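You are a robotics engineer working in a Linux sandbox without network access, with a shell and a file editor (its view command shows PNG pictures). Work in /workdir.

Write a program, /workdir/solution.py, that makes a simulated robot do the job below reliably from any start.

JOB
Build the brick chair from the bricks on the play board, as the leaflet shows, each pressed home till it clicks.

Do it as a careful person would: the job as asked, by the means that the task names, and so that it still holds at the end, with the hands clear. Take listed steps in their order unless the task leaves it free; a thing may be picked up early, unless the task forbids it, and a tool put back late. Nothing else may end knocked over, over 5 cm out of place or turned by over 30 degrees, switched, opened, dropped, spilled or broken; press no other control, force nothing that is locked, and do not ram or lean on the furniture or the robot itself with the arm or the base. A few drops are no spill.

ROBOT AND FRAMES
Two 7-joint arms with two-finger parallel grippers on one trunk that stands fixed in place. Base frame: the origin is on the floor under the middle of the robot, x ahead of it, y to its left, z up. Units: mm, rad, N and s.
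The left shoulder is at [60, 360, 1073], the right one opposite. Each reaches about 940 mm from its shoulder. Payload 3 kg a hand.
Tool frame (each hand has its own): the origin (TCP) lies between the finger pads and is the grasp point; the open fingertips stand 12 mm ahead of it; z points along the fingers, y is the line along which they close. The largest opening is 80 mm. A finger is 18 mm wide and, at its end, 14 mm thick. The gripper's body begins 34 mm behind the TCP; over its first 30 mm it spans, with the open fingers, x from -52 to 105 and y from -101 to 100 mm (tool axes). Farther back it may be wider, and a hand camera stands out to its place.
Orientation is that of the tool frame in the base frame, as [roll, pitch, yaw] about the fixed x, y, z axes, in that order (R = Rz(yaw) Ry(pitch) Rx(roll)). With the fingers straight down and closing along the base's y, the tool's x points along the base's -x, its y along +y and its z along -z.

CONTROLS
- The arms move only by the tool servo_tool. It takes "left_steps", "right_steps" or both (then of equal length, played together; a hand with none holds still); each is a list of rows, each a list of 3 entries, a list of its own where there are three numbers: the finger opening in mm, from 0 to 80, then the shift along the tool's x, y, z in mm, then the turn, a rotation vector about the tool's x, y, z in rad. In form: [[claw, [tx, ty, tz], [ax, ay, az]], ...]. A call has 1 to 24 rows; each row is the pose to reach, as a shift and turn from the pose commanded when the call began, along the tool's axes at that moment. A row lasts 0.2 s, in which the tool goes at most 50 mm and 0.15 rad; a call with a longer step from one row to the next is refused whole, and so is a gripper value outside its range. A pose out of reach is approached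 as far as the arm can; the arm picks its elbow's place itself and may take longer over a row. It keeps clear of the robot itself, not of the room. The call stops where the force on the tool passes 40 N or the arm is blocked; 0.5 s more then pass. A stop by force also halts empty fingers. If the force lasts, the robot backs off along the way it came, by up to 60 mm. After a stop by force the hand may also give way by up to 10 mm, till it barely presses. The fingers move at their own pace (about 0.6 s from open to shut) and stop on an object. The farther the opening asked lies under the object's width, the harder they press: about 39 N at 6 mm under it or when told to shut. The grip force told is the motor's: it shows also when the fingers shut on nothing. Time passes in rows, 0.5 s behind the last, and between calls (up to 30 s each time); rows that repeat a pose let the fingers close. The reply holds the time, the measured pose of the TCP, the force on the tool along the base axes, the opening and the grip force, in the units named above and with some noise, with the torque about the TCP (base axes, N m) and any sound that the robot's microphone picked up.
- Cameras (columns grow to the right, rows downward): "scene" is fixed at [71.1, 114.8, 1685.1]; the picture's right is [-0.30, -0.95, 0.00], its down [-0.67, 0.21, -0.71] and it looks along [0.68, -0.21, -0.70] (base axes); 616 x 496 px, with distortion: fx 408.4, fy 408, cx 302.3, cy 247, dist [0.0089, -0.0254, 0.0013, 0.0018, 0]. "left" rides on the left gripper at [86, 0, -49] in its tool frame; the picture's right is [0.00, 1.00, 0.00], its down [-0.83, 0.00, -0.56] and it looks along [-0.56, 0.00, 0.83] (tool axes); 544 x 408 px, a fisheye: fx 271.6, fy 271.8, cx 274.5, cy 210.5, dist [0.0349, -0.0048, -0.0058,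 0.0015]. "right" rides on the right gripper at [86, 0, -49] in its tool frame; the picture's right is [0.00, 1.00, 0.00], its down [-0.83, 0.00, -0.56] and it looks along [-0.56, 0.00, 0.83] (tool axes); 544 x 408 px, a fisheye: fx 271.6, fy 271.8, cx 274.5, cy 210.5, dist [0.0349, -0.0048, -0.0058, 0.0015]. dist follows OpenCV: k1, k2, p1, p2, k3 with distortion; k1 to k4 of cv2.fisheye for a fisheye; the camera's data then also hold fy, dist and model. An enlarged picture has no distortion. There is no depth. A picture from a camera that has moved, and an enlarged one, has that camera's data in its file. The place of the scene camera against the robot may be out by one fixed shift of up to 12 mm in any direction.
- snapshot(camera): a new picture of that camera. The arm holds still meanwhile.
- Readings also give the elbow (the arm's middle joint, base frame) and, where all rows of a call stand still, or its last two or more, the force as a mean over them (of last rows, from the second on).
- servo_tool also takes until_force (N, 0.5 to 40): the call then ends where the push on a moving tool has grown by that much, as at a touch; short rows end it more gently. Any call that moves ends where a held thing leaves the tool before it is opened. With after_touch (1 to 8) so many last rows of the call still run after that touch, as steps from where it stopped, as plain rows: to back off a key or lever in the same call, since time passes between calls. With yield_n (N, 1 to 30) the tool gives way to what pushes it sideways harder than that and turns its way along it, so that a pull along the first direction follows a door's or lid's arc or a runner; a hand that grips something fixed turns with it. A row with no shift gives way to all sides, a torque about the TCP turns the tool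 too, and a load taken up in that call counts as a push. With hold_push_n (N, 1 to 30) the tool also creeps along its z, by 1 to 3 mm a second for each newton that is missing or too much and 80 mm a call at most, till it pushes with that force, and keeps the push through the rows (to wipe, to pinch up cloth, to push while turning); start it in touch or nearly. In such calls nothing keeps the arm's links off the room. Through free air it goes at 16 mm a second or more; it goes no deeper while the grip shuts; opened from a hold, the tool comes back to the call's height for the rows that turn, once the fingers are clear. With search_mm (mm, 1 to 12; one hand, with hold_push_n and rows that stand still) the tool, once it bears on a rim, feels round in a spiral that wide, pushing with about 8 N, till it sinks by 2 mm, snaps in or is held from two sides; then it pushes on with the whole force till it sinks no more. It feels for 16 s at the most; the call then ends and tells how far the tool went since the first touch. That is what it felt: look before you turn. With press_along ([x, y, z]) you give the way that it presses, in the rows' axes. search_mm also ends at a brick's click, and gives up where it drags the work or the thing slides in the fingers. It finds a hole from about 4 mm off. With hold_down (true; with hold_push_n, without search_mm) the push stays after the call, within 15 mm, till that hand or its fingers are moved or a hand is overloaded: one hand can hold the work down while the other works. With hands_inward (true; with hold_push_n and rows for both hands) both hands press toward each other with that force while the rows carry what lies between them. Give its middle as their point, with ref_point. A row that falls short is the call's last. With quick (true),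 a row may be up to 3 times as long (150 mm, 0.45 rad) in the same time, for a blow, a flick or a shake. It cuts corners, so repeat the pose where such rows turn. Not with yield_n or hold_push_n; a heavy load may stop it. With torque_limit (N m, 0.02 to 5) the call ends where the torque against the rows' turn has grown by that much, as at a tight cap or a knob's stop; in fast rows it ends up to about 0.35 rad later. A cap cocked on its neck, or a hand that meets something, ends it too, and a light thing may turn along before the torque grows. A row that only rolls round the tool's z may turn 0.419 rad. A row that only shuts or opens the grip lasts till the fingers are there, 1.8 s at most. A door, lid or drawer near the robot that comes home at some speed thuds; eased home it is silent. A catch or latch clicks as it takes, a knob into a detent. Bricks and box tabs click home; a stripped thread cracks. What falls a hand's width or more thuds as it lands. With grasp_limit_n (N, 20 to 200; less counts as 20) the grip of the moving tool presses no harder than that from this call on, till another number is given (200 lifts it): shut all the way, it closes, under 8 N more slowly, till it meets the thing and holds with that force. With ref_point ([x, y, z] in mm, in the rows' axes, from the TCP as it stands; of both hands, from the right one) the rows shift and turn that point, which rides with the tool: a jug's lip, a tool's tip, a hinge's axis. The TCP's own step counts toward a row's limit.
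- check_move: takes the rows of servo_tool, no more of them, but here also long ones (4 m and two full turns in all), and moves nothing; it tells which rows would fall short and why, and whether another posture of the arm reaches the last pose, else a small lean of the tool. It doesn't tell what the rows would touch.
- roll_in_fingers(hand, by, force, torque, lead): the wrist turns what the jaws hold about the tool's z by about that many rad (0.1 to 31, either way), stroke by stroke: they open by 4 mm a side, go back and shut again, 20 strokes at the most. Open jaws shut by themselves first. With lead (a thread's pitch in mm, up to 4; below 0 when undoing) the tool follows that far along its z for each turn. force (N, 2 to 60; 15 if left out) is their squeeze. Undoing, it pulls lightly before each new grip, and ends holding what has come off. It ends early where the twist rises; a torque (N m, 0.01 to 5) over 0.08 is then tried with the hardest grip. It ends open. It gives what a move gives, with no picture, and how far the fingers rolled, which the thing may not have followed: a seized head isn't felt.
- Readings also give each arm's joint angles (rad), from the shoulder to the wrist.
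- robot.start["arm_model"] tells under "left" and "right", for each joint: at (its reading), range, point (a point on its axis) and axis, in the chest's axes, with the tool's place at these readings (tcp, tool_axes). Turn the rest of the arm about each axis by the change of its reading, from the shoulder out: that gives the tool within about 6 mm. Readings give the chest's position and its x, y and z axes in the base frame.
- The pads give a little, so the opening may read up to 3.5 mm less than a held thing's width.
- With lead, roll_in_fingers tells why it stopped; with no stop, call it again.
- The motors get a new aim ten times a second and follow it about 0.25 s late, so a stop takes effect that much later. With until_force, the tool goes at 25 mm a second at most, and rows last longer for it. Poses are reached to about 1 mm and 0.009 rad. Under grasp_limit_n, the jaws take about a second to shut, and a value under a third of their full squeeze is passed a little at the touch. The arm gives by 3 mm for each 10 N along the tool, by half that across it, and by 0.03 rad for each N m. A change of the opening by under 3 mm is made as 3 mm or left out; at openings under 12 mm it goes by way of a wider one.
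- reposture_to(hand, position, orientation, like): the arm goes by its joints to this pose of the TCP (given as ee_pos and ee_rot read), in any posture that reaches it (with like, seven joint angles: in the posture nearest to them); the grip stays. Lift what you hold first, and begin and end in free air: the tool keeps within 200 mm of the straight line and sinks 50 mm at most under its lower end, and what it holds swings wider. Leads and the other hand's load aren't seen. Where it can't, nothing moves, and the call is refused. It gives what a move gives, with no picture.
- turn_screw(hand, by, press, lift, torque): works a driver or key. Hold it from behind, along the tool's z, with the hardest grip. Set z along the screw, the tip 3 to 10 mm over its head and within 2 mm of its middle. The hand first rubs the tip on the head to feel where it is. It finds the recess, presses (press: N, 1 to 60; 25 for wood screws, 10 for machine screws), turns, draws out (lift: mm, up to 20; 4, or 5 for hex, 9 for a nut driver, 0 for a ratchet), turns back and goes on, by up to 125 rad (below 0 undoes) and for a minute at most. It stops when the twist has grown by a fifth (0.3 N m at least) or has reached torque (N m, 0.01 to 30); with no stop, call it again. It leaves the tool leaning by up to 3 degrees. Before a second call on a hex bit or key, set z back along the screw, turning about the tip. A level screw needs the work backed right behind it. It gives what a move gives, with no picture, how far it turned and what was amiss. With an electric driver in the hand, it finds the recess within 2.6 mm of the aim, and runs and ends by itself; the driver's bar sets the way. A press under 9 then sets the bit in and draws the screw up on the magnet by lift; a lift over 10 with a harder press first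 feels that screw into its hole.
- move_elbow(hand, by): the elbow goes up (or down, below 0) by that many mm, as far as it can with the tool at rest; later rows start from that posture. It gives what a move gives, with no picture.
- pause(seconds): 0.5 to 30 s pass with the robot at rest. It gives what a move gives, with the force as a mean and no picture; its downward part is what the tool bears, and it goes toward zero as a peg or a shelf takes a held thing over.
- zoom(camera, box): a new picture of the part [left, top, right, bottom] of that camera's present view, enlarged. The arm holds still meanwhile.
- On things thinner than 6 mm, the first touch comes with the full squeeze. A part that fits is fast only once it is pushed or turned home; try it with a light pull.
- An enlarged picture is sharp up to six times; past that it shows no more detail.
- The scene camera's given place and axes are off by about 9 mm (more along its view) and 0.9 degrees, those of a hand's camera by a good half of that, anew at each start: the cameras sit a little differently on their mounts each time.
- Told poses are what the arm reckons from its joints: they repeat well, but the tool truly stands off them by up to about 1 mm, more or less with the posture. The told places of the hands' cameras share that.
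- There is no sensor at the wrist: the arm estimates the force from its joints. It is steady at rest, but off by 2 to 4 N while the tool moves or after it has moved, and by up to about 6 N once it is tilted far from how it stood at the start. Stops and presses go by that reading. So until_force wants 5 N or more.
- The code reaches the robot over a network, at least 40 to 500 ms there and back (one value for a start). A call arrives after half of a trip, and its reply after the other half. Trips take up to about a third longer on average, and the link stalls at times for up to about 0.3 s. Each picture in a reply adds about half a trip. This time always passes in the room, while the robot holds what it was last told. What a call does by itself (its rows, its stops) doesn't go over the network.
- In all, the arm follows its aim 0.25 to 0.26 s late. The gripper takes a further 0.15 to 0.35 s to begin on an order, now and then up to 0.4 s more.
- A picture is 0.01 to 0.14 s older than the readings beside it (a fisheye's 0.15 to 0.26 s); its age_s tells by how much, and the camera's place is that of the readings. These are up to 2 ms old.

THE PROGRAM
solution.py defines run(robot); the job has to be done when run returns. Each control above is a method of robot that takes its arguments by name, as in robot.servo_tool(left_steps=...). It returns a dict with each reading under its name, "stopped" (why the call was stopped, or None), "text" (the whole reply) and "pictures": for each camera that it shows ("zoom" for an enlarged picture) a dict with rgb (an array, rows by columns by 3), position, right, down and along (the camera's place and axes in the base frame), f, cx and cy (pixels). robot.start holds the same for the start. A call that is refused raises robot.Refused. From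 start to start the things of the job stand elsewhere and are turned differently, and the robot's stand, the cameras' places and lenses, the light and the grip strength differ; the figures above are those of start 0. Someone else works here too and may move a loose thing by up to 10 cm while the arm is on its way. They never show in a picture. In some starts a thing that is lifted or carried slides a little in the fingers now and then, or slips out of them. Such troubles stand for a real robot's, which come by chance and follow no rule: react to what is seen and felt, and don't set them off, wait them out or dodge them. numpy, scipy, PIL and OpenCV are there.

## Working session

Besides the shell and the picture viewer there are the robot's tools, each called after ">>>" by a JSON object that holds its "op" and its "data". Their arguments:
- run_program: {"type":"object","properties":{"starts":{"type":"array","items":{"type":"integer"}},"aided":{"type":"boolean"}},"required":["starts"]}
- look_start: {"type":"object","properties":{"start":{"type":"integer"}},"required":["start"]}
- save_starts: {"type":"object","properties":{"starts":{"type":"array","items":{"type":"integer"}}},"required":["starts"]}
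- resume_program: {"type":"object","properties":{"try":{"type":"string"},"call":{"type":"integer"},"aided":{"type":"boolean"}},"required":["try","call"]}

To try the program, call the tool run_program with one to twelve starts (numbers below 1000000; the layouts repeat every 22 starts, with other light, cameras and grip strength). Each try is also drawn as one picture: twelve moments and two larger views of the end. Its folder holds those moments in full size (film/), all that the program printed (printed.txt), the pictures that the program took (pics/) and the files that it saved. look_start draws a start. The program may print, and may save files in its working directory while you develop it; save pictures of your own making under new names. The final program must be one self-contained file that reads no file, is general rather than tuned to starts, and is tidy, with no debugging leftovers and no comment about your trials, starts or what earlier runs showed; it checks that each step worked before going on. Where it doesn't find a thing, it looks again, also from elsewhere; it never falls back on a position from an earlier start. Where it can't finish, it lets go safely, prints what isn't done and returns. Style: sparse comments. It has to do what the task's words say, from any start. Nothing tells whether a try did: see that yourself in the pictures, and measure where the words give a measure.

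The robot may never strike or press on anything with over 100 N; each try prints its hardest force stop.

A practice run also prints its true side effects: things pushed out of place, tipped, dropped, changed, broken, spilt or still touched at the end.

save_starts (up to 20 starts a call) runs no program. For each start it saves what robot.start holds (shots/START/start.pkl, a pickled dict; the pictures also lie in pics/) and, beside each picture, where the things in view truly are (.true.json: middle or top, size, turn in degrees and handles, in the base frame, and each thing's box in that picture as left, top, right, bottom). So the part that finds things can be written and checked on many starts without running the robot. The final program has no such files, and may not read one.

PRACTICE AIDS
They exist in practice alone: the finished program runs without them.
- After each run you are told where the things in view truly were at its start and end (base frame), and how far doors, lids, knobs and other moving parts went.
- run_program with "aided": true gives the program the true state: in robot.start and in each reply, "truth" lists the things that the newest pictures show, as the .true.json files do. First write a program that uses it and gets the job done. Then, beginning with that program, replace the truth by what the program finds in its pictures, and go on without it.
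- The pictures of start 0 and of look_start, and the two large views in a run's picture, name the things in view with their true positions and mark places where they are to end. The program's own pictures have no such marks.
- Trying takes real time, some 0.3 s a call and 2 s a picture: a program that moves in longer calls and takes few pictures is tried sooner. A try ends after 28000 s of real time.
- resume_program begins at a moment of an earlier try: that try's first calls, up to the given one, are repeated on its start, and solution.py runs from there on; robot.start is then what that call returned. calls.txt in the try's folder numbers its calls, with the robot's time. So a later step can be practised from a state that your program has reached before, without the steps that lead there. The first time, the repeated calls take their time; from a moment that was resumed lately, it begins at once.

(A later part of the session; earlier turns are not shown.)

```bash
cd /workdir/dev; ls; wc -l p*.py dbg.py; cat mk.sh; ls ../runs | tail -15
```

```text
common.py
d.py
dbg.py
e2.py
e3.py
e4.py
e5.py
e6.py
ed.py
f.sh
lib0.py
m.py
mk.sh
old_p5.txt
old_p6.txt
p1_geom.py
p2_vision.py
p3_arm.py
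p4_scene.py
p5_plan.py
p6_build.py
ps.py
ps2.py
ps3.py
t1.py
t10.py
t11.py
t12.py
t13.py
t14.py
t15.py
t16.py
t17.py
t18.py
t19.py
t2.py
t20.py
t21.py
t22.py
t23.py
t24.py
t25.py
t26.py
t3.py
t4.py
t5.py
t6.py
t7.py
t8.py
t9.py
tt.py
v.py
  192 p1_geom.py
  298 p2_vision.py
  174 p3_arm.py
  236 p4_scene.py
  282 p5_plan.py
  586 p6_build.py
   13 ps.py
   35 ps2.py
   10 ps3.py
   78 dbg.py
 1904 total
#!/bin/sh
cd /workdir/dev; cat p[0-9]_*.py "$@" > ../solution.py; python3 -m pyflakes ../solution.py 2>/dev/null | head; python3 -c "compile(open('/workdir/solution.py').read(),'s','exec')"
016_start5
016_start7
016_start8
017_start56
017_start57
017_start58
017_start59
017_start60
017_start62
017_start63
017_start65
017_start66
017_start67
017_start68
017_start78
```

```bash
cd /workdir/dev; cat p1_geom.py p2_vision.py
```

```text
"""Builds the brick chair of the leaflet, guided by the two hand cameras."""
import itertools
from collections import Counter, namedtuple
from contextlib import suppress
from copy import copy
from dataclasses import dataclass
from functools import lru_cache

import cv2
import numpy as np
from scipy import ndimage
from scipy.sparse.csgraph import connected_components
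from scipy.spatial import cKDTree
from scipy.spatial.transform import Rotation

PITCH, BRICK, PLATE, PLAY = 16.0, 19.2, 6.4, 0.22
STUD_R, HOLE_R, STUD_H = 4.65, 2.93, 4.4
UP = np.array([0.0, 0.0, 1.0])

Kind = namedtuple("Kind", "name colour nx ny height")
BASE = Kind("green base plate", "green", 8, 6, PLATE)
LEG = Kind("brown 2x2 brick", "brown", 2, 2, BRICK)
BEAM = Kind("yellow 2x8 brick", "yellow", 8, 2, BRICK)
SLAT = Kind("red 2x6 plate", "red", 6, 2, PLATE)
POST = Kind("yellow 2x2 brick", "yellow", 2, 2, BRICK)
RAIL = Kind("orange 2x6 plate", "orange", 6, 2, PLATE)
CREST = Kind("orange 2x6 brick", "orange", 6, 2, BRICK)
KINDS = (BASE, BEAM, POST, CREST, RAIL, SLAT, LEG)

# The leaflet's order: kind, its middle in studs (x towards the chair's front), its layer in plates, quarter turns.
LEAFLET = [(LEG, -3, -2, 1, 0), (LEG, -3, 2, 1, 0), (LEG, 3, -2, 1, 0), (LEG, 3, 2, 1, 0),
           (BEAM, 0, -2, 4, 0), (BEAM, 0, 2, 4, 0), (SLAT, 0, 0, 7, 1), (SLAT, 3, 0, 7, 1),
           (POST, -3, -2, 7, 0), (POST, -3, 2, 7, 0), (RAIL, -3, 0, 10, 1),
           (POST, -3, -2, 11, 0), (POST, -3, 2, 11, 0), (CREST, -3, 0, 14, 1)]
LEGS = 4


class Trouble(Exception):
    """A step did not go as planned."""


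# ---------------------------------------------------------------- geometry

def pose(position=(0, 0, 0), turn=(0, 0, 0)):
    T = np.eye(4)
    T[:3, :3] = Rotation.from_rotvec(turn).as_matrix()
    T[:3, 3] = position
    return T


def flat(position, yaw):
    return pose(position, (0, 0, yaw))


def inv(T):
    out = np.eye(4)
    out[:3, :3] = T[:3, :3].T
    out[:3, 3] = -T[:3, :3].T @ T[:3, 3]
    return out


def apply(T, points):
    return np.asarray(points, float) @ T[:3, :3].T + T[:3, 3]


def turn_of(T):
    return Rotation.from_matrix(T[:3, :3]).as_rotvec()


def yaw_of(T):
    return np.arctan2(T[1, 0], T[0, 0])


def tilt_of(T):
    return np.arccos(np.clip(T[2, 2], -1, 1))


def shifted(T, by):
    return pose(by) @ T


def norm(v):
    return np.linalg.norm(v, axis=-1)


def unit(v):
    return v / np.maximum(norm(v), 1e-9)[..., None]


def wrap(angle, period=2 * np.pi):
    return (angle + period / 2) % period - period / 2


def half_size(kind):
    return np.array([kind.nx * PITCH / 2 - PLAY, kind.ny * PITCH / 2 - PLAY, kind.height / 2])


def middle(kind, T):
    return apply(T, (0, 0, kind.height / 2))


@lru_cache(None)
def studs(kind):
    return np.array([((i - (kind.nx - 1) / 2) * PITCH, (j - (kind.ny - 1) / 2) * PITCH)
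                     for i in range(kind.nx) for j in range(kind.ny)])


def bounds(kind, with_studs=True):
    x, y, _ = half_size(kind)
    return np.array([[-x, -y, 0], [x, y, kind.height + STUD_H * with_studs]])


def corners(box):
    return np.array(list(itertools.product(*np.transpose(box))))


def segment(a, b, step):
    a, b = np.array(a, float), np.array(b, float)
    n = max(2, int(round(norm(b - a) / step)))
    return a + np.outer((np.arange(n) + 0.5) / n, b - a), np.tile(unit(b - a), (n, 1))


def circle(centre, radius, n):
    a = (np.arange(n) + 0.5) * 2 * np.pi / n
    c, s = np.cos(a), np.sin(a)
    return centre + radius * np.c_[c, s, 0 * a], np.c_[-s, c, 0 * a]


def crosses_box(points, eye, box):
    ray = eye - points
    ray[np.abs(ray) < 1e-9] = 1e-9
    a, b = (box[0] - points) / ray, (box[1] - points) / ray
    enter, leave = np.minimum(a, b).max(1), np.maximum(a, b).min(1)
    return (leave > np.maximum(enter, 0)) & (enter < 1)


def crosses_piece(points, eye, kind, margin):
    """Whether the sight lines from points to eye (all in the piece's frame) pass through the piece."""
    hit = crosses_box(points, eye, bounds(kind, False) + [[-margin], [margin]])
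    k = np.flatnonzero(crosses_box(points, eye, bounds(kind) + [[-margin], [margin]]) & ~hit)
    points, ray = points[k], eye - points[k]
    rise = np.where(np.abs(ray[:, 2]) < 1e-6, 1e-6, ray[:, 2])
    ends = (np.array([[kind.height], [kind.height + STUD_H + margin]]) - points[:, 2]) / rise
    t0, t1 = np.clip(np.sort(ends, axis=0), 0, 1)[..., None]
    to_stud, across = studs(kind) - points[:, None, :2], ray[:, None, :2]
    t = np.clip((to_stud * across).sum(-1) / np.maximum((across ** 2).sum(-1), 1e-9), t0, t1)
    hit[k] = (norm(to_stud - t[..., None] * across) < STUD_R + margin).any(1)
    return hit


def box_distance(points, box):
    """Distance from points to a box, below zero inside it."""
    out = np.maximum(box[0] - points, points - box[1])
    return norm(np.maximum(out, 0)) + np.minimum(out.max(-1), 0)


def surface(box, step):
    """Points all over the faces of a box."""
    axes = [np.linspace(a, b, int((b - a) / step) + 2) for a, b in np.transpose(box)]
    points = np.stack(np.meshgrid(*axes), -1).reshape(-1, 3)
    return points[((points == box[0]) | (points == box[1])).any(1)]


@lru_cache(None)
def skin(kind):
    return surface(bounds(kind), 6)


def skins(pieces):
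    return np.vstack([apply(T, skin(kind)) for kind, T in pieces] + [np.zeros((0, 3))])


def overlap(a, b):
    """Whether two pieces, each given as (kind, pose), would take up the same space."""
    return any(box_distance(apply(inv(T) @ P, np.insert(studs(other), 2, other.height / 2 + 2, axis=1)), bounds(kind)).min() < 0
               for (kind, T), (other, P) in ((a, b), (b, a)))


def alone(kind):
    return [(kind, np.eye(4))]


def placed(parts, T):
    return [(kind, T @ slot) for kind, slot in parts]


def symmetries(kind):
    return [flat((0, 0, 0), k * np.pi / 2) for k in range(0, 4, 1 if kind.nx == kind.ny else 2)]


CHAIR = [(BASE, np.eye(4))] + [(kind, flat((x * PITCH, y * PITCH, layer * PLATE), quarter * np.pi / 2))
                               for kind, x, y, layer, quarter in LEAFLET]


# ---------------------------------------------------------------- pictures

def camera_pose(picture):
    T = np.eye(4)
    axes = np.array([picture["right"], picture["down"], picture["along"]], float).T
    T[:3, :3] = Rotation.from_matrix(axes).as_matrix()
    T[:3, 3] = picture["position"]
    return T


class View:
    """A picture with its lens and the pose of its camera."""

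    def __init__(self, picture, camera, tool=None, gap=80.0, gains=1.0):
        self.rgb = np.asarray(picture["rgb"], np.float32) * np.float32(gains)
        self.focal = np.array([picture["f"], picture.get("fy", picture["f"])], float)
        self.centre = np.array([picture["cx"], picture["cy"]], float)
        self.dist = picture["dist"] if picture.get("model") == "fisheye" else None
        self.size = np.array(self.rgb.shape[1::-1])
        self.camera, self.tool, self.gap = camera, tool, gap
        self._edges = {}

    @property
    def eye(self):
        return self.camera[:3, 3]

    def project(self, points):
        p = apply(inv(self.camera), points)
        if self.dist is None:
            return p[..., :2] / np.maximum(p[..., 2:], 1e-3) * self.focal + self.centre
        r = np.maximum(norm(p[..., :2]), 1e-9)
        angle = np.minimum(np.arctan2(r, p[..., 2]), 1.7)
        bent = angle * np.polyval([*self.dist[::-1], 1], angle ** 2)
        return p[..., :2] * (bent / r)[..., None] * self.focal + self.centre

    def rays(self, pixels):
        q = (np.asarray(pixels, float) - self.centre) / self.focal
        if self.dist is None:
            return unit(np.concatenate([q, np.ones_like(q[..., :1])], -1)) @ self.camera[:3, :3].T
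        angle = bent = norm(q)
        for _ in range(6):
            angle = bent / np.polyval([*self.dist[::-1], 1], angle ** 2)
        ray = np.concatenate([unit(q) * np.sin(angle)[..., None], np.cos(angle)[..., None]], -1)
        return ray @ self.camera[:3, :3].T

    def at_height(self, pixels, z):
        ray = self.rays(pixels)
        return self.eye + ray * ((z - self.eye[2]) / np.minimum(ray[..., 2], -1e-3))[..., None]

    def inside(self, pixels, border=3):
        ok = np.all((pixels > border) & (pixels < self.size - 1 - border), axis=-1)
        if self.dist is not None:
            ok &= norm((pixels - self.centre) / self.focal) < 1.03
        return ok

    def scale(self, point):
        """Pixels to the millimetre at a point."""
        a, b = self.project([point, point + self.camera[:3, 0]])
        return norm(b - a)

    def edges(self, blur):
        """Colour gradients as doubled-angle vectors, so that an edge's sign plays no part."""
        if blur not in self._edges:
            image = cv2.GaussianBlur(np.sqrt(self.rgb + 8), (0, 0), blur)
            gx, gy = (cv2.Sobel(image, -1, *d, ksize=3, scale=blur / 8) for d in ((1, 0), (0, 1)))
            self._edges[blur] = np.dstack([(gx * gx - gy * gy).sum(2), 2 * (gx * gy).sum(2)])
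        return self._edges[blur]

    def clear(self, points, pieces=()):
        """Which points are in the picture and hidden neither by the hand nor by the given pieces."""
        seen = self.inside(self.project(points))
        if self.tool is not None:
            back = inv(self.tool)
            for box in finger_shadows(self.gap):
                seen &= ~crosses_box(apply(back, points), apply(back, self.eye), box)
        for kind, T in pieces:
            back = inv(T)
            seen &= ~crosses_piece(apply(back, points), apply(back, self.eye), kind, 0.8)
        return seen


def sample(image, pixels):
    pixels = np.asarray(pixels, np.float32)
    grid = pixels.reshape(-1, 1, 2) if pixels.ndim < 3 else pixels
    values = cv2.remap(image, grid, None, cv2.INTER_LINEAR, borderMode=cv2.BORDER_REPLICATE)
    return values.reshape(pixels.shape[:-1] + image.shape[2:])


def finger_shadows(gap):
    boxes = [np.array([[-34, -104, -110], [34, 104, -35.0]])]
    for (y0, y1, z0, z1) in ((0.8, 16, -9, 13), (6, 23, -20, -8), (12, 29, -50, -19)):
        box = np.array([[-11.5, gap / 2 + y0, z0], [11.5, gap / 2 + y1, z1]])
        boxes += [box, np.sort(box * [1, -1, 1], axis=0)]
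    return boxes


# Hue in degrees, saturation, and brightness against the board.
COLOURS = {"green": ((100, 170), (0.25, 1), (0.12, 9)), "yellow": ((27.5, 50), (0.45, 1), (0.5, 9)),
           "orange": ((11, 27.5), (0.63, 1), (0.55, 9)), "red": ((-20, 10), (0.5, 1), (0.3, 9)),
           "brown": ((12, 32), (0.24, 0.75), (0.16, 0.62))}


def has_colour(rgb, colour, white=None):
    hsv = cv2.cvtColor(np.float32(rgb).reshape(-1, 1, 3), cv2.COLOR_RGB2HSV).reshape(np.shape(rgb))
    values = [wrap(hsv[..., 0], 360), hsv[..., 1]] + ([hsv[..., 2] / white] if white else [])
    return np.all([(low <= v) & (v <= high) for v, (low, high) in zip(values, COLOURS[colour])], axis=0)


def colour_share(view, parts, T, white=None, others=()):
    """Share of a body's outline that shows the right colour; None where too little of it is in sight."""
    pieces, right = placed(parts, T), []
    for k, (kind, P) in enumerate(pieces):
        points = apply(P, surface(bounds(kind, False) + [[2.5], [-2.5]], 4))
        points = points[view.clear(points, [*others, *pieces[:k], *pieces[k + 1:]])]
        if len(points):
            right.extend(has_colour(sample(view.rgb, view.project(points)), kind.colour, white))
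    return np.mean(right) if len(right) > 40 else None


# ---------------------------------------------------------------- fitting edge models

@lru_cache(None)
def piece_edges(kind, step=1.6, around=16):
    c = corners(bounds(kind, False))
    parts = [segment(a, b, step) for a, b in itertools.combinations(c, 2) if np.sum(a != b) == 1]
    for x, y in studs(kind):
        top = np.array([x, y, kind.height + STUD_H])
        parts += [circle(top, HOLE_R, around), circle(top, STUD_R, around),
                  circle(top - STUD_H * UP, STUD_R, around)]
    return tuple(np.vstack(p) for p in zip(*parts))


def visible_edges(view, parts, T, others=()):
    """Points and tangents, in T's frame, of the edges that show on parts joined as one body."""
    found = []
    for k, (kind, slot) in enumerate(parts):
        points, tangents = piece_edges(kind)
        seen = np.flatnonzero(~crosses_piece(points, apply(inv(T @ slot), view.eye), kind, -0.05))
        seen = seen[view.clear(apply(T @ slot, points[seen]), [*others, *placed(parts[:k] + parts[k + 1:], T)])]
        found.append((apply(slot, points[seen]), tangents[seen] @ slot[:3, :3].T))
    return tuple(np.vstack(f) for f in zip(*found))


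def normals_in(view, points, tangents):
    pixels = view.project(points)
    along = unit(view.project(points + 0.1 * tangents) - pixels)
    return pixels, np.stack([-along[..., 1], along[..., 0]], -1)


def doubled(normals):
    x, y = normals[..., 0], normals[..., 1]
    return np.stack([x * x - y * y, 2 * x * y], -1)


def edge_candidates(view, pixels, normals, reach):
    """Offsets and strengths of the picture's edges along each normal."""
    offsets = np.arange(-np.ceil(reach) - 1, np.ceil(reach) + 2)
    field = sample(view.edges(1.0), pixels[:, None] + offsets[:, None] * normals[:, None])
    g = np.sqrt(np.maximum((field * doubled(normals)[:, None]).sum(-1), 0))
    a, b, c = g[:, :-2], g[:, 1:-1], g[:, 2:]
    peak = (b >= a) & (b > c)
    place = offsets[1:-1] + np.where(peak, 0.5 * (a - c) / np.minimum(a - 2 * b + c, -1e-6), 0)
    return place, peak * b * b / (b * b + 0.02)


def fit_edges(models, T, reach, prior=None):
    """Moves pose T till its edges lie on the pictures' edges.

    models lists (view, points, tangents) in T's frame; reach is the doubt in mm;
    prior is (pose, six deviations along its axes). Returns the pose and a score from 0 to 1.
    """
    score, floor = 0.0, 0.22
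    for width in (reach, max(reach / 2.5, floor), floor):
        jac, place, strength, scale = [], [], [], []
        for view, points, tangents in models:
            if len(points) < 10:
                continue
            px = view.scale(apply(T, points.mean(0)))
            pixels, normals = normals_in(view, apply(T, points), tangents @ T[:3, :3].T)
            nudges = [pose(d[:3], d[3:]) for d in np.eye(6) * 1e-4]
            jac.append(np.stack([((view.project(apply(T @ d, points)) - pixels) * normals).sum(1)
                                 for d in nudges], 1) / 1e-4 / px)
            where, how = edge_candidates(view, pixels, normals, 2.5 * width * px + 1)
            best = np.argsort(-how * np.exp(-(where / (3 * width * px + 2)) ** 2), axis=1)[:, :4]
            place.append(np.take_along_axis(where, best, 1) / px)
            strength.append(np.take_along_axis(how, best, 1))
            scale.append(np.full(len(points), px))
        if not jac:
            return T, 0.0
        jac, place, strength, scale = (np.concatenate(v) for v in (jac, place, strength, scale))
        step = np.zeros(6)
        for spread in np.geomspace(width, max(width / 2.5, floor), 10):
            sigma = np.maximum(spread, 0.6 / scale)
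            match = strength * np.exp(-0.5 * ((place - (jac @ step)[:, None]) / sigma[:, None]) ** 2)
            total = match.sum(1) + 1e-9
            weight = total / (total + 0.3) / sigma ** 2 / 20
            H = jac.T @ (jac * weight[:, None]) + np.diag([1e-3] * 3 + [1.0] * 3)
            g = jac.T @ (weight * (match * place).sum(1) / total)
            if prior is not None:
                off, firmness = inv(T) @ prior[0], np.asarray(prior[1], float) ** -2
                H, g = H + np.diag(firmness), g + firmness * np.r_[off[:3, 3], turn_of(off)]
            step = np.linalg.solve(H, g)
        T, score = T @ pose(step[:3], step[3:]), match.max(1).mean()
    return T, score


def fit_body(view, parts, poses, window, others=(), edges=None, doubt=(9, 9, 9, 0.1, 0.1, 0.1)):
    """The pose of a body, sought within window mm of the given poses, and the fit's score."""
    def fit(T, reach):
        return fit_edges([(view, *visible_edges(view, parts, T, others))], T, reach, (T, doubt))

    def merit(found):
        return found[1] + 0.5 * (colour_share(view, parts, found[0], others=others) or 0)

    edges = edges or visible_edges(view, parts, poses[0], others)
    if len(edges[0]) < 40:
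        return poses[0], 0.0
    sparse = [e[::len(e) // 500 + 1] for e in edges]
    fits = [fit(T, 1.5) for T in match_poses(view, [(T, *sparse) for T in poses], window, 2)]
    best = fit(max(fits, key=lambda f: f[1])[0], 0.8)
    # Studs repeat, so a fit may sit a whole stud off.
    steps = [side * PITCH * np.eye(3)[k] for k, n in enumerate(parts[0][0][2:4]) if n > 2 for side in (1, -1)]
    for _ in range(4 if steps else 0):
        rival = max((fit(best[0] @ pose(step), 0.8) for step in steps), key=merit)
        if merit(rival) < merit(best) + 0.01:
            break
        best = rival
    return best


def match_poses(view, models, window, keep=5):
    """Slides each (pose, points, tangents) over the picture by up to window mm; returns the best poses."""
    anchor = apply(models[0][0], models[0][1].mean(0))
    px = view.scale(anchor)
    shrink = min(1.0, 1.3 / px)
    field = view.edges(round(max(1.0, 0.3 * px), 1))
    field = cv2.resize(field / (norm(field)[..., None] + 0.03), None, fx=shrink, fy=shrink, interpolation=cv2.INTER_AREA)
    field = cv2.GaussianBlur(field, (0, 0), 0.8)
    w = int(np.ceil(window * px * shrink))
    padded = np.pad(field[..., 0] - 1j * field[..., 1], w + 1).astype(np.complex64)
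    windows = np.lib.stride_tricks.sliding_window_view(padded, (2 * w + 1, 2 * w + 1))
    found = []
    for T, points, tangents in models:
        pixels, normals = normals_in(view, apply(T, points), tangents @ T[:3, :3].T)
        x, y = np.clip(np.rint((pixels + 0.5) * shrink + 0.5).astype(int), 0, np.array(windows.shape[1::-1]) - 1).T
        wanted = (doubled(normals) @ [1, 1j]).astype(np.complex64)
        score = (wanted @ windows[y, x].reshape(len(x), -1)).real.reshape(2 * w + 1, -1) / len(x)
        for _ in range(2):
            row, col = np.unravel_index(score.argmax(), score.shape)
            found.append((score[row, col], T, apply(T, points.mean(0)), np.array([col - w, row - w]) / shrink))
            score[max(row - 8, 0):row + 9, max(col - 8, 0):col + 9] = -1
    best = []
    for _, T, centre, slide in sorted(found, key=lambda f: -f[0])[:60]:
        ray = view.rays(view.project(centre) + slide)
        T = shifted(T, view.eye + ray * norm(centre - view.eye) - centre)
        if all(norm(T[:3, 3] - P[:3, 3]) > 3 or norm(turn_of(inv(P) @ T)) > 0.2 for P in best):
            best.append(T)
            if len(best) == keep:
                break
    return best


# ---------------------------------------------------------------- camera calibration on the fingers

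# Straight edges of one shut finger, and the front edge of the gripper's body, in the tool frame.
FINGER_EDGES = np.array([
    [8.3, 11.9, 7.90, 8.3, 3.4, 7.90], [8.9, 8.15, 7.5, 8.9, 8.1, -6.5], [8.8, 12.9, 7.1, 8.8, 13.0, -6.5],
    [8.1, 6.72, -8.2, -8.8, 6.78, -8.15], [-8.8, 6.2, -7.48, -8.8, 3.3, -7.48],
    [8.85, 14.33, -8.2, 10.35, 22.88, -23.38], [9.05, 6.57, -8.06, 10.25, 15.46, -23.38],
    [-8.4, 6.55, -7.8, -9.3, 12.62, -18.4], [10.4, 23.45, -24.3, 10.4, 23.48, -32.2],
    [10.5, 15.9, -25.2, 10.5, 15.9, -32.1], [10.55, 14.4, -24.72, 10.55, 11.4, -24.72]]).reshape(-1, 2, 3)
BODY_EDGE = ((14.6, -30, -35.98), (14.6, 30, -35.98))


def hand_edges(gap):
    points, tangents = (np.vstack(p) for p in zip(*(segment(a, b, 0.7) for a, b in FINGER_EDGES)))
    points = points + [0, gap / 2, 0]
    body = segment(*BODY_EDGE, 1.0)
    return np.vstack([points, points * [1, -1, 1], body[0]]), np.vstack([tangents, tangents * [1, -1, 1], body[1]])


def fit_mount(views):
    """From views set at the told mount (tool frame): the true mount and the fit's score."""
    def fit(T, *options):
        models = []
        for view in views:
            points, tangents = hand_edges(view.gap)
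            seen = view.inside(view.project(apply(T, points)))
            models.append((view, points[seen], tangents[seen]))
        return fit_edges(models, T, *options)

    first, told = views[0], views[0].camera
    tries = [(pose(first.eye * s), *hand_edges(first.gap)) for s in np.arange(-0.18, 0.19, 0.015)]
    fits = [fit(T, 2.0, (np.eye(4), [8] * 3 + [0.008] * 3)) for T in match_poses(first, tries, 16)]
    T, score = fit(max(fits, key=lambda f: f[1])[0], 0.8)
    return inv(T) @ told, score
```

```bash
cd /workdir/dev; cat p3_arm.py p4_scene.py
```

```text
# ---------------------------------------------------------------- arms

DOWN = pose(turn=(0, np.pi, 0))
TIP = 11.8
WRIST_BACK, WRIST_SIDE, ARM_LENGTH = 207.0, 88.0, 719.0
ROWS = 24


def downward(position, yaw, lean=(0, 0, 0)):
    return pose(position, lean) @ flat((0, 0, 0), yaw) @ DOWN


def raised(T, height):
    return shifted(T, height * UP)


def aside(tool, by):
    """The tool shifted along level axes that share its yaw."""
    return shifted(tool, apply(flat((0, 0, 0), yaw_of(tool)), by))


def lean_of(tool):
    axis = np.cross(UP, -tool[..., :3, 2])
    return unit(axis) * np.arctan2(norm(axis), -tool[..., 2, 2])[..., None]


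class Arm:
    def __init__(self, robot, side):
        self.robot, self.side = robot, side
        self.sign = 1 if side == "left" else -1
        start = robot.start
        self.shoulder = np.array(start["chest position"]) + start["arm_model"][side]["point"][0]
        self.parking = downward(self.shoulder + [270, self.sign * 120, 105], 0)
        self.usual_joints = list(start[side + "_joint angles"])
        self.read(start)
        self.aim, self.opening = self.tool, 80.0
        self.fisheye = start["pictures"][side]
        self.mount = inv(self.tool) @ camera_pose(self.fisheye)
        self.correction, self.calibrated = np.eye(4), False
        self.gains = np.ones(3)
        self.clicks, self.shunned = 0, []

    def read(self, reply):
        turn = Rotation.from_euler("xyz", reply[self.side + "_ee_rot"]).as_rotvec()
        self.tool = pose(reply[self.side + "_ee_pos"], turn)
        self.force = np.array(reply[self.side + "_force"], float)
        self.gap = reply[self.side + "_finger_gap"]

    def call(self, control, **arguments):
        try:
            reply = getattr(self.robot, control)(**arguments)
        except self.robot.Refused as refusal:
            raise Trouble(f"{control} was refused: {refusal}") from None
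        if self.side + "_ee_pos" in reply:
            self.read(reply)
        self.clicks += "click" in str(reply.get("heard"))
        return reply

    def rows(self, poses):
        rows, turn = [], np.zeros(3)
        for step in inv(self.aim) @ np.array(poses):
            short_way = turn_of(step)
            turn = short_way - 2 * np.pi * unit(short_way) * (norm(short_way - turn) > np.pi)
            rows.append([float(self.opening), step[:3, 3].tolist(), turn.tolist()])
        return {self.side + "_steps": rows}

    def play(self, poses, **options):
        """Runs through the poses; returns why it ended early, or None."""
        for k in range(0, len(poses), ROWS):
            part = poses[k:k + ROWS]
            reply = self.call("servo_tool", **self.rows(part), **options)
            stopped = reply["stopped"] or ("out of reach" if "out of reach" in reply["text"] else None)
            self.aim = self.tool if stopped or "hold_push_n" in options else part[-1]
            if stopped:
                return stopped

    def can_do(self, poses):
        sparse = poses[::-(len(poses) // ROWS + 1)][::-1]
        return not self.call("check_move", **self.rows(sparse)).get(self.side + " hand would fall short")

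    def twist(self, tool):
        """Heading of the arm, and the hand's yaw against it, taken from the middle of the last joint's range."""
        out = tool[..., :3, 3] - self.shoulder
        heading = np.arctan2(out[..., 1], out[..., 0]) - self.sign * np.pi / 4
        yaw = np.arctan2(-tool[..., 1, 0] - tool[..., 0, 1], tool[..., 1, 1] - tool[..., 0, 0])
        return heading, wrap(yaw - heading)

    def reach(self, tool):
        """Millimetres that the arm has to spare at these poses."""
        axis = tool[..., :3, 2]
        wrist = tool[..., :3, 3] - WRIST_BACK * axis - self.shoulder
        along = (wrist * axis).sum(-1)
        length = np.hypot(along, norm(wrist - along[..., None] * axis) - WRIST_SIDE)
        return np.minimum(ARM_LENGTH - length, 200 * (2.65 - np.abs(self.twist(tool)[1])))

    def forearm(self, tool):
        """A frame at the forearm's end, with x towards the shoulder and y along the wrist's hinge."""
        axis = tool[:3, 2]
        wrist = tool[:3, 3] - WRIST_BACK * axis
        hinge = unit(np.cross(axis, wrist - self.shoulder))
        frame = pose(wrist - WRIST_SIDE * np.cross(hinge, axis))
        back = unit(self.shoulder - frame[:3, 3])
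        frame[:3, :3] = np.c_[back, hinge, np.cross(back, hinge)]
        return frame

    def prospect(self, tool):
        """As reach, but with none to spare near poses that have led to trouble."""
        spare = self.reach(tool)
        for T in self.shunned:
            alike = (norm(tool[..., :2, 3] - T[:2, 3]) < 25) & ((tool[..., :3, :3] * T[:3, :3]).sum((-1, -2)) > 2.9)
            spare = np.where(alike, -1, spare)
        return spare

    def path(self, waypoints, step=40.0, turn=0.125):
        poses = []
        for a, b in zip([self.aim, *waypoints], waypoints):
            lean_a, lean_b, yaw_a, yaw_b = lean_of(a), lean_of(b), sum(self.twist(a)), sum(self.twist(b))
            if abs(wrap(yaw_b - yaw_a)) < 0.2:
                yaw_b = yaw_a + wrap(yaw_b - yaw_a)
            n = int(max(norm(b[:3, 3] - a[:3, 3]) / step, (abs(yaw_b - yaw_a) + norm(lean_b - lean_a)) / turn)) + 1
            poses += [downward(a[:3, 3] + t * (b[:3, 3] - a[:3, 3]), yaw_a + t * (yaw_b - yaw_a),
                               lean_a + t * (lean_b - lean_a)) for t in np.arange(1, n + 1) / n]
        return poses

    def move(self, *waypoints, step=40.0, **options):
        poses = self.path(waypoints, step)
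        return self.play(poses + poses[-1:], **options)

    def reposture(self, goal):
        self.call("reposture_to", hand=self.side, position=goal[:3, 3].tolist(), like=self.usual_joints,
                  orientation=Rotation.from_matrix(goal[:3, :3]).as_euler("xyz").tolist())
        self.aim = self.tool

    def settle(self, target, point=(0, 0, 0), within=0.3, tries=3):
        """Moves the aim till the measured yaw, and the place of a point in the tool frame, are the target's."""
        for _ in range(tries):
            shift, yaw = apply(target, point) - apply(self.tool, point), turn_of(target @ inv(self.tool))[2]
            if norm(shift * [1, 1, 0.35]) < within and abs(yaw) < within / 60:
                break
            self.move(flat(self.aim[:3, 3] + 0.85 * shift, 0.7 * yaw) @ pose(turn=turn_of(self.aim)))

    def open_to(self, opening):
        self.opening = opening
        self.play([self.aim])

    def view(self, points=None, margin=6.0):
        """A whole picture, or one enlarged on the given points."""
        if points is None:
            picture = self.fisheye = self.call("snapshot", camera=self.side)["pictures"][self.side]
        else:
            wide = View(self.fisheye, self.tool @ self.mount)
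            pixels = np.clip(wide.project(points), 0, wide.size)
            centre = np.clip((pixels.min(0) + pixels.max(0)) / 2, 30, wide.size - 30)
            half = np.maximum(np.ptp(pixels, axis=0) / 2 + margin * wide.scale(np.mean(points, 0)), 30)
            box = np.r_[np.maximum(centre - half, 0), np.minimum(centre + half, wide.size)]
            picture = self.call("zoom", camera=self.side, box=[int(v) for v in box])["pictures"]["zoom"]
        camera = camera_pose(picture) @ self.correction
        return View(picture, camera, camera @ inv(self.mount), self.gap, self.gains)

    def calibrate(self):
        """Finds where the camera truly sits from the look of the fingers."""
        self.call("pause", seconds=0.5)
        views = []
        for opening in (40, 0, 80):
            self.open_to(opening)
            views.append(self.view(apply(self.tool, hand_edges(self.gap)[0]), 5))
        told = inv(self.tool) @ views[-1].camera @ inv(self.correction)
        for view in views:
            view.camera = told
        mount, score = fit_mount(views)
        if score > 0.45:
            self.mount, self.correction, self.calibrated = mount, inv(told) @ mount, True


# ---------------------------------------------------------------- what lies on the table

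BOARD_THICKNESS = 9.0
CELL = 2.0
SLOPES = [np.zeros(3), *circle(np.zeros(3), 0.22, 6)[0], *circle(np.zeros(3), 0.45, 10)[0]]


def grid(T, half, step=CELL):
    x, y = np.meshgrid(*(np.arange(-h, h + 0.01, step) for h in half[:2]))
    return apply(T, np.dstack([x, y, 0 * x]))


def look_down(view, cells, pieces=()):
    """Colours at a grid of points, and which of the points can be seen."""
    seen = view.clear(cells.reshape(-1, 3)).reshape(cells.shape[:2])
    for kind, T in pieces:
        box = bounds(kind) + [[-4], [4]]
        seen &= ~crosses_box(apply(inv(T), cells.reshape(-1, 3)), apply(inv(T), view.eye), box).reshape(seen.shape)
    return sample(view.rgb, view.project(cells)), seen


def patches(mask, width, least):
    """Masks of the connected patches that are at least so many cells wide and large."""
    mask = cv2.morphologyEx(np.uint8(mask), cv2.MORPH_CLOSE, np.ones((3, 3)))
    labels, n = ndimage.label(cv2.morphologyEx(mask, cv2.MORPH_OPEN, np.ones((width, width))))
    sizes = np.bincount(labels.ravel(), minlength=n + 1)[1:]
    return [labels == k + 1 for k in np.argsort(-sizes) if sizes[k] >= least]


def stereo_points(views, heights):
    """Points on whatever shows edges, from pictures taken a few centimetres apart."""
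    greys = [cv2.GaussianBlur(np.sqrt(v.rgb.mean(2)), (0, 0), 0.8) for v in views]
    strength = norm(views[0].edges(1.0))
    strength[(ndimage.maximum_filter(strength, 3) > strength) | (strength < 0.03)] = 0
    pixels = np.argwhere(strength)[:, ::-1].astype(float)
    pixels = pixels[views[0].rays(pixels)[:, 2] < -0.35]
    points = np.stack([views[0].at_height(pixels, z) for z in heights], 1)
    around = np.mgrid[-4:5, -4:5].reshape(2, -1).T

    def patch(grey, where):
        values = sample(grey, where[:, None] + around)
        return unit(values - values.mean(1, keepdims=True))

    wanted = patch(greys[0], pixels)
    fit = np.min([[(patch(grey, view.project(points[:, k])) * wanted).sum(1) for k in range(len(heights))]
                  for view, grey in zip(views[1:], greys[1:])], axis=0).T
    best = fit.argmax(1)
    rival = np.where(np.abs(np.arange(len(heights)) - best[:, None]) > 5, fit, -1).max(1)
    points, fit = points[np.arange(len(best)), best], fit.max(1)
    sure = (fit > 0.9) & (1 - rival > 2.5 * (1 - fit) + 0.03) & (best > 0) & (best < len(heights) - 1)
    return points[sure & np.all([view.clear(points) for view in views], axis=0)]


def without_ghosts(points):
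    """Drops stray points, and lone straight rows of them, which come from mistaking one edge for another."""
    points = points[cKDTree(points).query(points, 7)[0][:, -1] < 20]
    tree = cKDTree(points)
    n, labels = connected_components(tree.sparse_distance_matrix(tree, 35))
    solid = [k for k in range(n) if np.sum(labels == k) > 6 and np.linalg.eigvalsh(np.cov(points[labels == k].T))[1] > 12]
    return points[np.isin(labels, solid)]


def top_edges(kind):
    points, tangents = piece_edges(kind, 3, 8)
    top = points[:, 2] > kind.height + STUD_H / 2
    top |= (points[:, 2] == kind.height) & (np.abs(points[:, :2]) > half_size(kind)[:2] - 0.1).any(1)
    return points[top], tangents[top]


def base_guesses(view):
    """Level poses for the base plate, one for each green patch, at the distance that its size asks for."""
    level = flat(view.eye + [150, 0, -300], 0)
    cells = grid(level, (400, 450), 1.5)
    rgb, seen = look_down(view, cells)
    for patch in patches(has_colour(rgb, "green") & seen, 5, 1000)[:3]:
        centre, size, angle = cv2.minAreaRect(np.float32(cells[patch][:, :2]))
        scale = np.sqrt(np.prod(2 * half_size(BASE)[:2] + 3) / np.prod(size))
        top = view.eye + (np.array([*centre, level[2, 3]]) - view.eye) * scale
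        if 1.1 < max(size) / min(size) < 1.6 and scale < 2.2:
            yield flat(top - PLATE * UP, np.radians(angle + 90 * (size[1] > size[0])))


def confirm_base(view, guess):
    poses = [shifted(guess, (guess[:3, 3] - view.eye) * s) @ flat((0, 0, 0), a)
             for s in np.arange(-0.06, 0.061, 0.015) for a in np.arange(-0.1, 0.101, 0.025)]
    T, score = fit_body(view, alone(BASE), poses, 14, edges=top_edges(BASE))
    return T if score > 0.5 and tilt_of(T) < 0.3 and (colour_share(view, alone(BASE), T) or 0) > 0.5 else None


def white_near(view, base):
    ring = apply(base, np.vstack([circle(np.zeros(3), r, 120)[0] for r in (90, 105, 120)]))
    rgb = sample(view.rgb, view.project(ring))[view.clear(ring)]
    dim = rgb.min(1)
    return np.median(rgb[(dim >= np.percentile(dim, 45)) & (dim <= np.percentile(dim, 80))], axis=0)


def board_outline(views, base):
    """Pose and half size of the white board on which the base plate lies."""
    cells = grid(flat(base[:3, 3], 0), (640, 640))
    votes, looks = np.zeros((2,) + cells.shape[:2])
    for view in views:
        rgb, seen = look_down(view, cells)
        rgb = rgb / white_near(view, base)
        votes += seen & (rgb.min(2) > 0.55) & (rgb.min(2) > 0.72 * rgb.max(2))
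        looks += seen
    near = norm(cells - base[:3, 3]) < 120
    board = max(patches(votes > 0.7 * looks, 5, 2000), key=lambda patch: (patch & near).sum())
    centre, size, angle = cv2.minAreaRect(np.float32(cells[board][:, :2]))
    turn = np.radians(angle + 90 * (size[1] > size[0]))
    return flat([*centre, base[2, 3]], turn), np.sort(size)[::-1] / 2


@dataclass(eq=False)
class Piece:
    kind: Kind
    T: np.ndarray
    laid: bool = False


class Scene:
    """The board, the chair as far as it stands, the loose pieces, and points on everything else."""

    def __init__(self, base, board, half):
        self.base, self.board, self.half = Piece(BASE, base), board, half
        self.built, self.loose, self.clutter = 1, [], np.zeros((0, 3))

    def parts(self, piece):
        return CHAIR[:self.built] if piece is self.base else alone(piece.kind)

    def pieces(self, skip=None, built=None):
        chair = [] if skip is self.base else placed(CHAIR[:built or self.built], self.base.T)
        return chair + [(p.kind, p.T) for p in self.loose if p is not skip]

    def next_part(self):
        kind, slot = CHAIR[self.built]
        return kind, self.base.T @ slot

    def in_place(self, piece):
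        kind, slot = self.next_part()
        return piece.kind is kind and norm((piece.T - slot)[:3, 3]) < 8

    def with_chair_at(self, T):
        other = copy(self)
        other.base = Piece(BASE, T)
        return other

    def missing(self):
        return Counter(kind for kind, _ in CHAIR[self.built:]) - Counter(p.kind for p in self.loose)

    def inset(self, points):
        """How far inside the board's edge the points lie."""
        return (self.half - np.abs(apply(inv(self.board), points)[..., :2])).min(-1)

    def ground(self, points, margin=0.0):
        return self.board[2, 3] - BOARD_THICKNESS * (self.inset(points) < -margin)

    def support(self, points, skip=None, margin=0.0):
        """Height of whatever lies under the points."""
        z = self.ground(points, margin)
        for kind, T in self.pieces(skip):
            box = np.array([f(apply(pose(turn=(0, 0, -yaw_of(T))) @ T, corners(bounds(kind))), axis=0) for f in (np.min, np.max)])
            local = apply(pose(turn=(0, 0, -yaw_of(T))), points)
            over = (box_distance(local[..., :2], box[:, :2]) < margin) & (points[..., 2] > box[0, 2] + 2)
            z = np.where(over, np.maximum(z, box[1, 2]), z)
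        return z

    def misfit(self, kind, T):
        """Millimetres by which a piece at that pose would float, or sink into what is under it."""
        points = apply(T, skin(kind))
        gap = (points[:, 2] - self.support(points, margin=-2)).min()
        on_studs = points[:, 2].min() > self.board[2, 3] + 4
        return max(gap, -gap - STUD_H * on_studs, 0)

    def set_clutter(self, points):
        off_base = box_distance(apply(inv(self.base.T), points), bounds(BASE)) > 40
        points = points[(points[:, 2] > self.board[2, 3] + 15) & (self.inset(points) < 0) & off_base]
        points = without_ghosts(points)
        drops = np.arange(0, 400, 20)[:, None, None] * UP
        points = (points - drops).reshape(-1, 3)
        points = points[points[:, 2] > self.board[2, 3]]
        self.clutter = points[np.unique(np.rint(points / 12), axis=0, return_index=True)[1]]

    def add(self, piece):
        self.loose = [p for p in self.loose if not overlap((p.kind, p.T), (piece.kind, piece.T))] + [piece]
        self.clutter = self.clutter[box_distance(apply(inv(piece.T), self.clutter), bounds(piece.kind)) > 25]

    def white(self, view):
        rgb, seen = look_down(view, grid(self.board, self.half - 10, 10), self.pieces())
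        return np.percentile(rgb[seen].min(1), 60) if seen.sum() > 30 else np.percentile(view.rgb.min(2), 85)

    def sightings(self, view, colour, margin):
        """Points on each patch of that colour that no known piece accounts for, the likeliest first."""
        cells = grid(shifted(self.board, 10 * UP), self.half + margin)
        alike = (colour, "yellow", "orange") if colour == "brown" else (colour,)
        rgb, seen = look_down(view, cells, [p for p in self.pieces() if p[0].colour in alike])
        rgb = cv2.GaussianBlur(rgb, (0, 0), 1.3) / self.white(view)
        mask = seen & has_colour(rgb, colour, 1.0)
        warmth = np.minimum(rgb @ np.float32([0.3, 0.7, -1]), 0.15)
        if colour == "brown":
            table = seen & (self.inset(cells) < 0) & (rgb.max(2) < 0.45)
            mask &= warmth > 0.025 + np.percentile(np.r_[warmth[table], 0], 70) * (self.inset(cells) < 8)
        found = [p for p in patches(mask, 6, 110)
                 if np.ptp(cells[p], axis=0).max() < 270 and unit(view.eye - cells[p].mean(0))[2] > 0.6]
        return [cells[p] for p in sorted(found, key=lambda p: -min(self.inset(cells[p]).max(), 0) - 600 * warmth[p].mean())]

    def levels(self, eye, point):
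        """Where along a sight line a piece could lie: on the ground, or on the pieces that the line passes over."""
        heights = self.board[2, 3] + np.arange(10, 140, 4.0)
        line = eye + (point - eye) * ((heights - eye[2]) / (point[2] - eye[2]))[:, None]
        under = self.support(line, margin=-4)
        resting = line[(np.abs(heights - under - 12) <= 2) & (under > self.board[2, 3])]
        return [np.r_[point[:2], self.ground(point) + 12], *resting]

    def identify(self, view, colour, patch):
        """The piece that an enlarged picture shows at a coloured patch, or None."""
        found, chair = [], placed(self.parts(self.base), self.base.T)
        radius, edges = norm(patch - patch.mean(0)).max(), top_edges(POST)
        for centre in self.levels(view.eye, patch.mean(0)):
            squares = [(pose(centre, slope) @ flat((0, 0, -10), yaw), *edges)
                       for slope in SLOPES for yaw in np.arange(0, np.pi / 2, 0.1)]
            probes = [fit_edges([(view, *edges)], T, 1.2, (T, [9] * 3 + [0.1] * 3))
                      for T in match_poses(view, squares, 12 + radius / 4, 3)]
            grain = pose(centre, turn_of(max(probes, key=lambda f: f[1])[0]))
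            for kind in (k for k in KINDS[1:] if k.colour == colour):
                window = 14 + min(abs(radius - norm(half_size(kind)[:2])), 50)
                poses = [grain @ pose((0, 0, -10), (0, 0, yaw)) @ pose(turn=(0, pitch, spin))
                         for yaw in (0, np.pi / 2)[:1 + (kind.nx > 2)]
                         for pitch in (0, -0.05, 0.05) for spin in (0, -0.025, 0.025)]
                T, score = fit_body(view, alone(kind), poses, window, edges=top_edges(kind))
                score -= 0.015 * max(self.misfit(kind, T) - 3, 0)
                fresh = not any(overlap((kind, T), part) for part in chair)
                if score > 0.5 and fresh and (colour_share(view, alone(kind), T) or 0) > 0.45:
                    found.append((score + 0.15 * (kind.nx > 2), Piece(kind, T)))
        return max(found, key=lambda f: f[0])[1] if found else None
```

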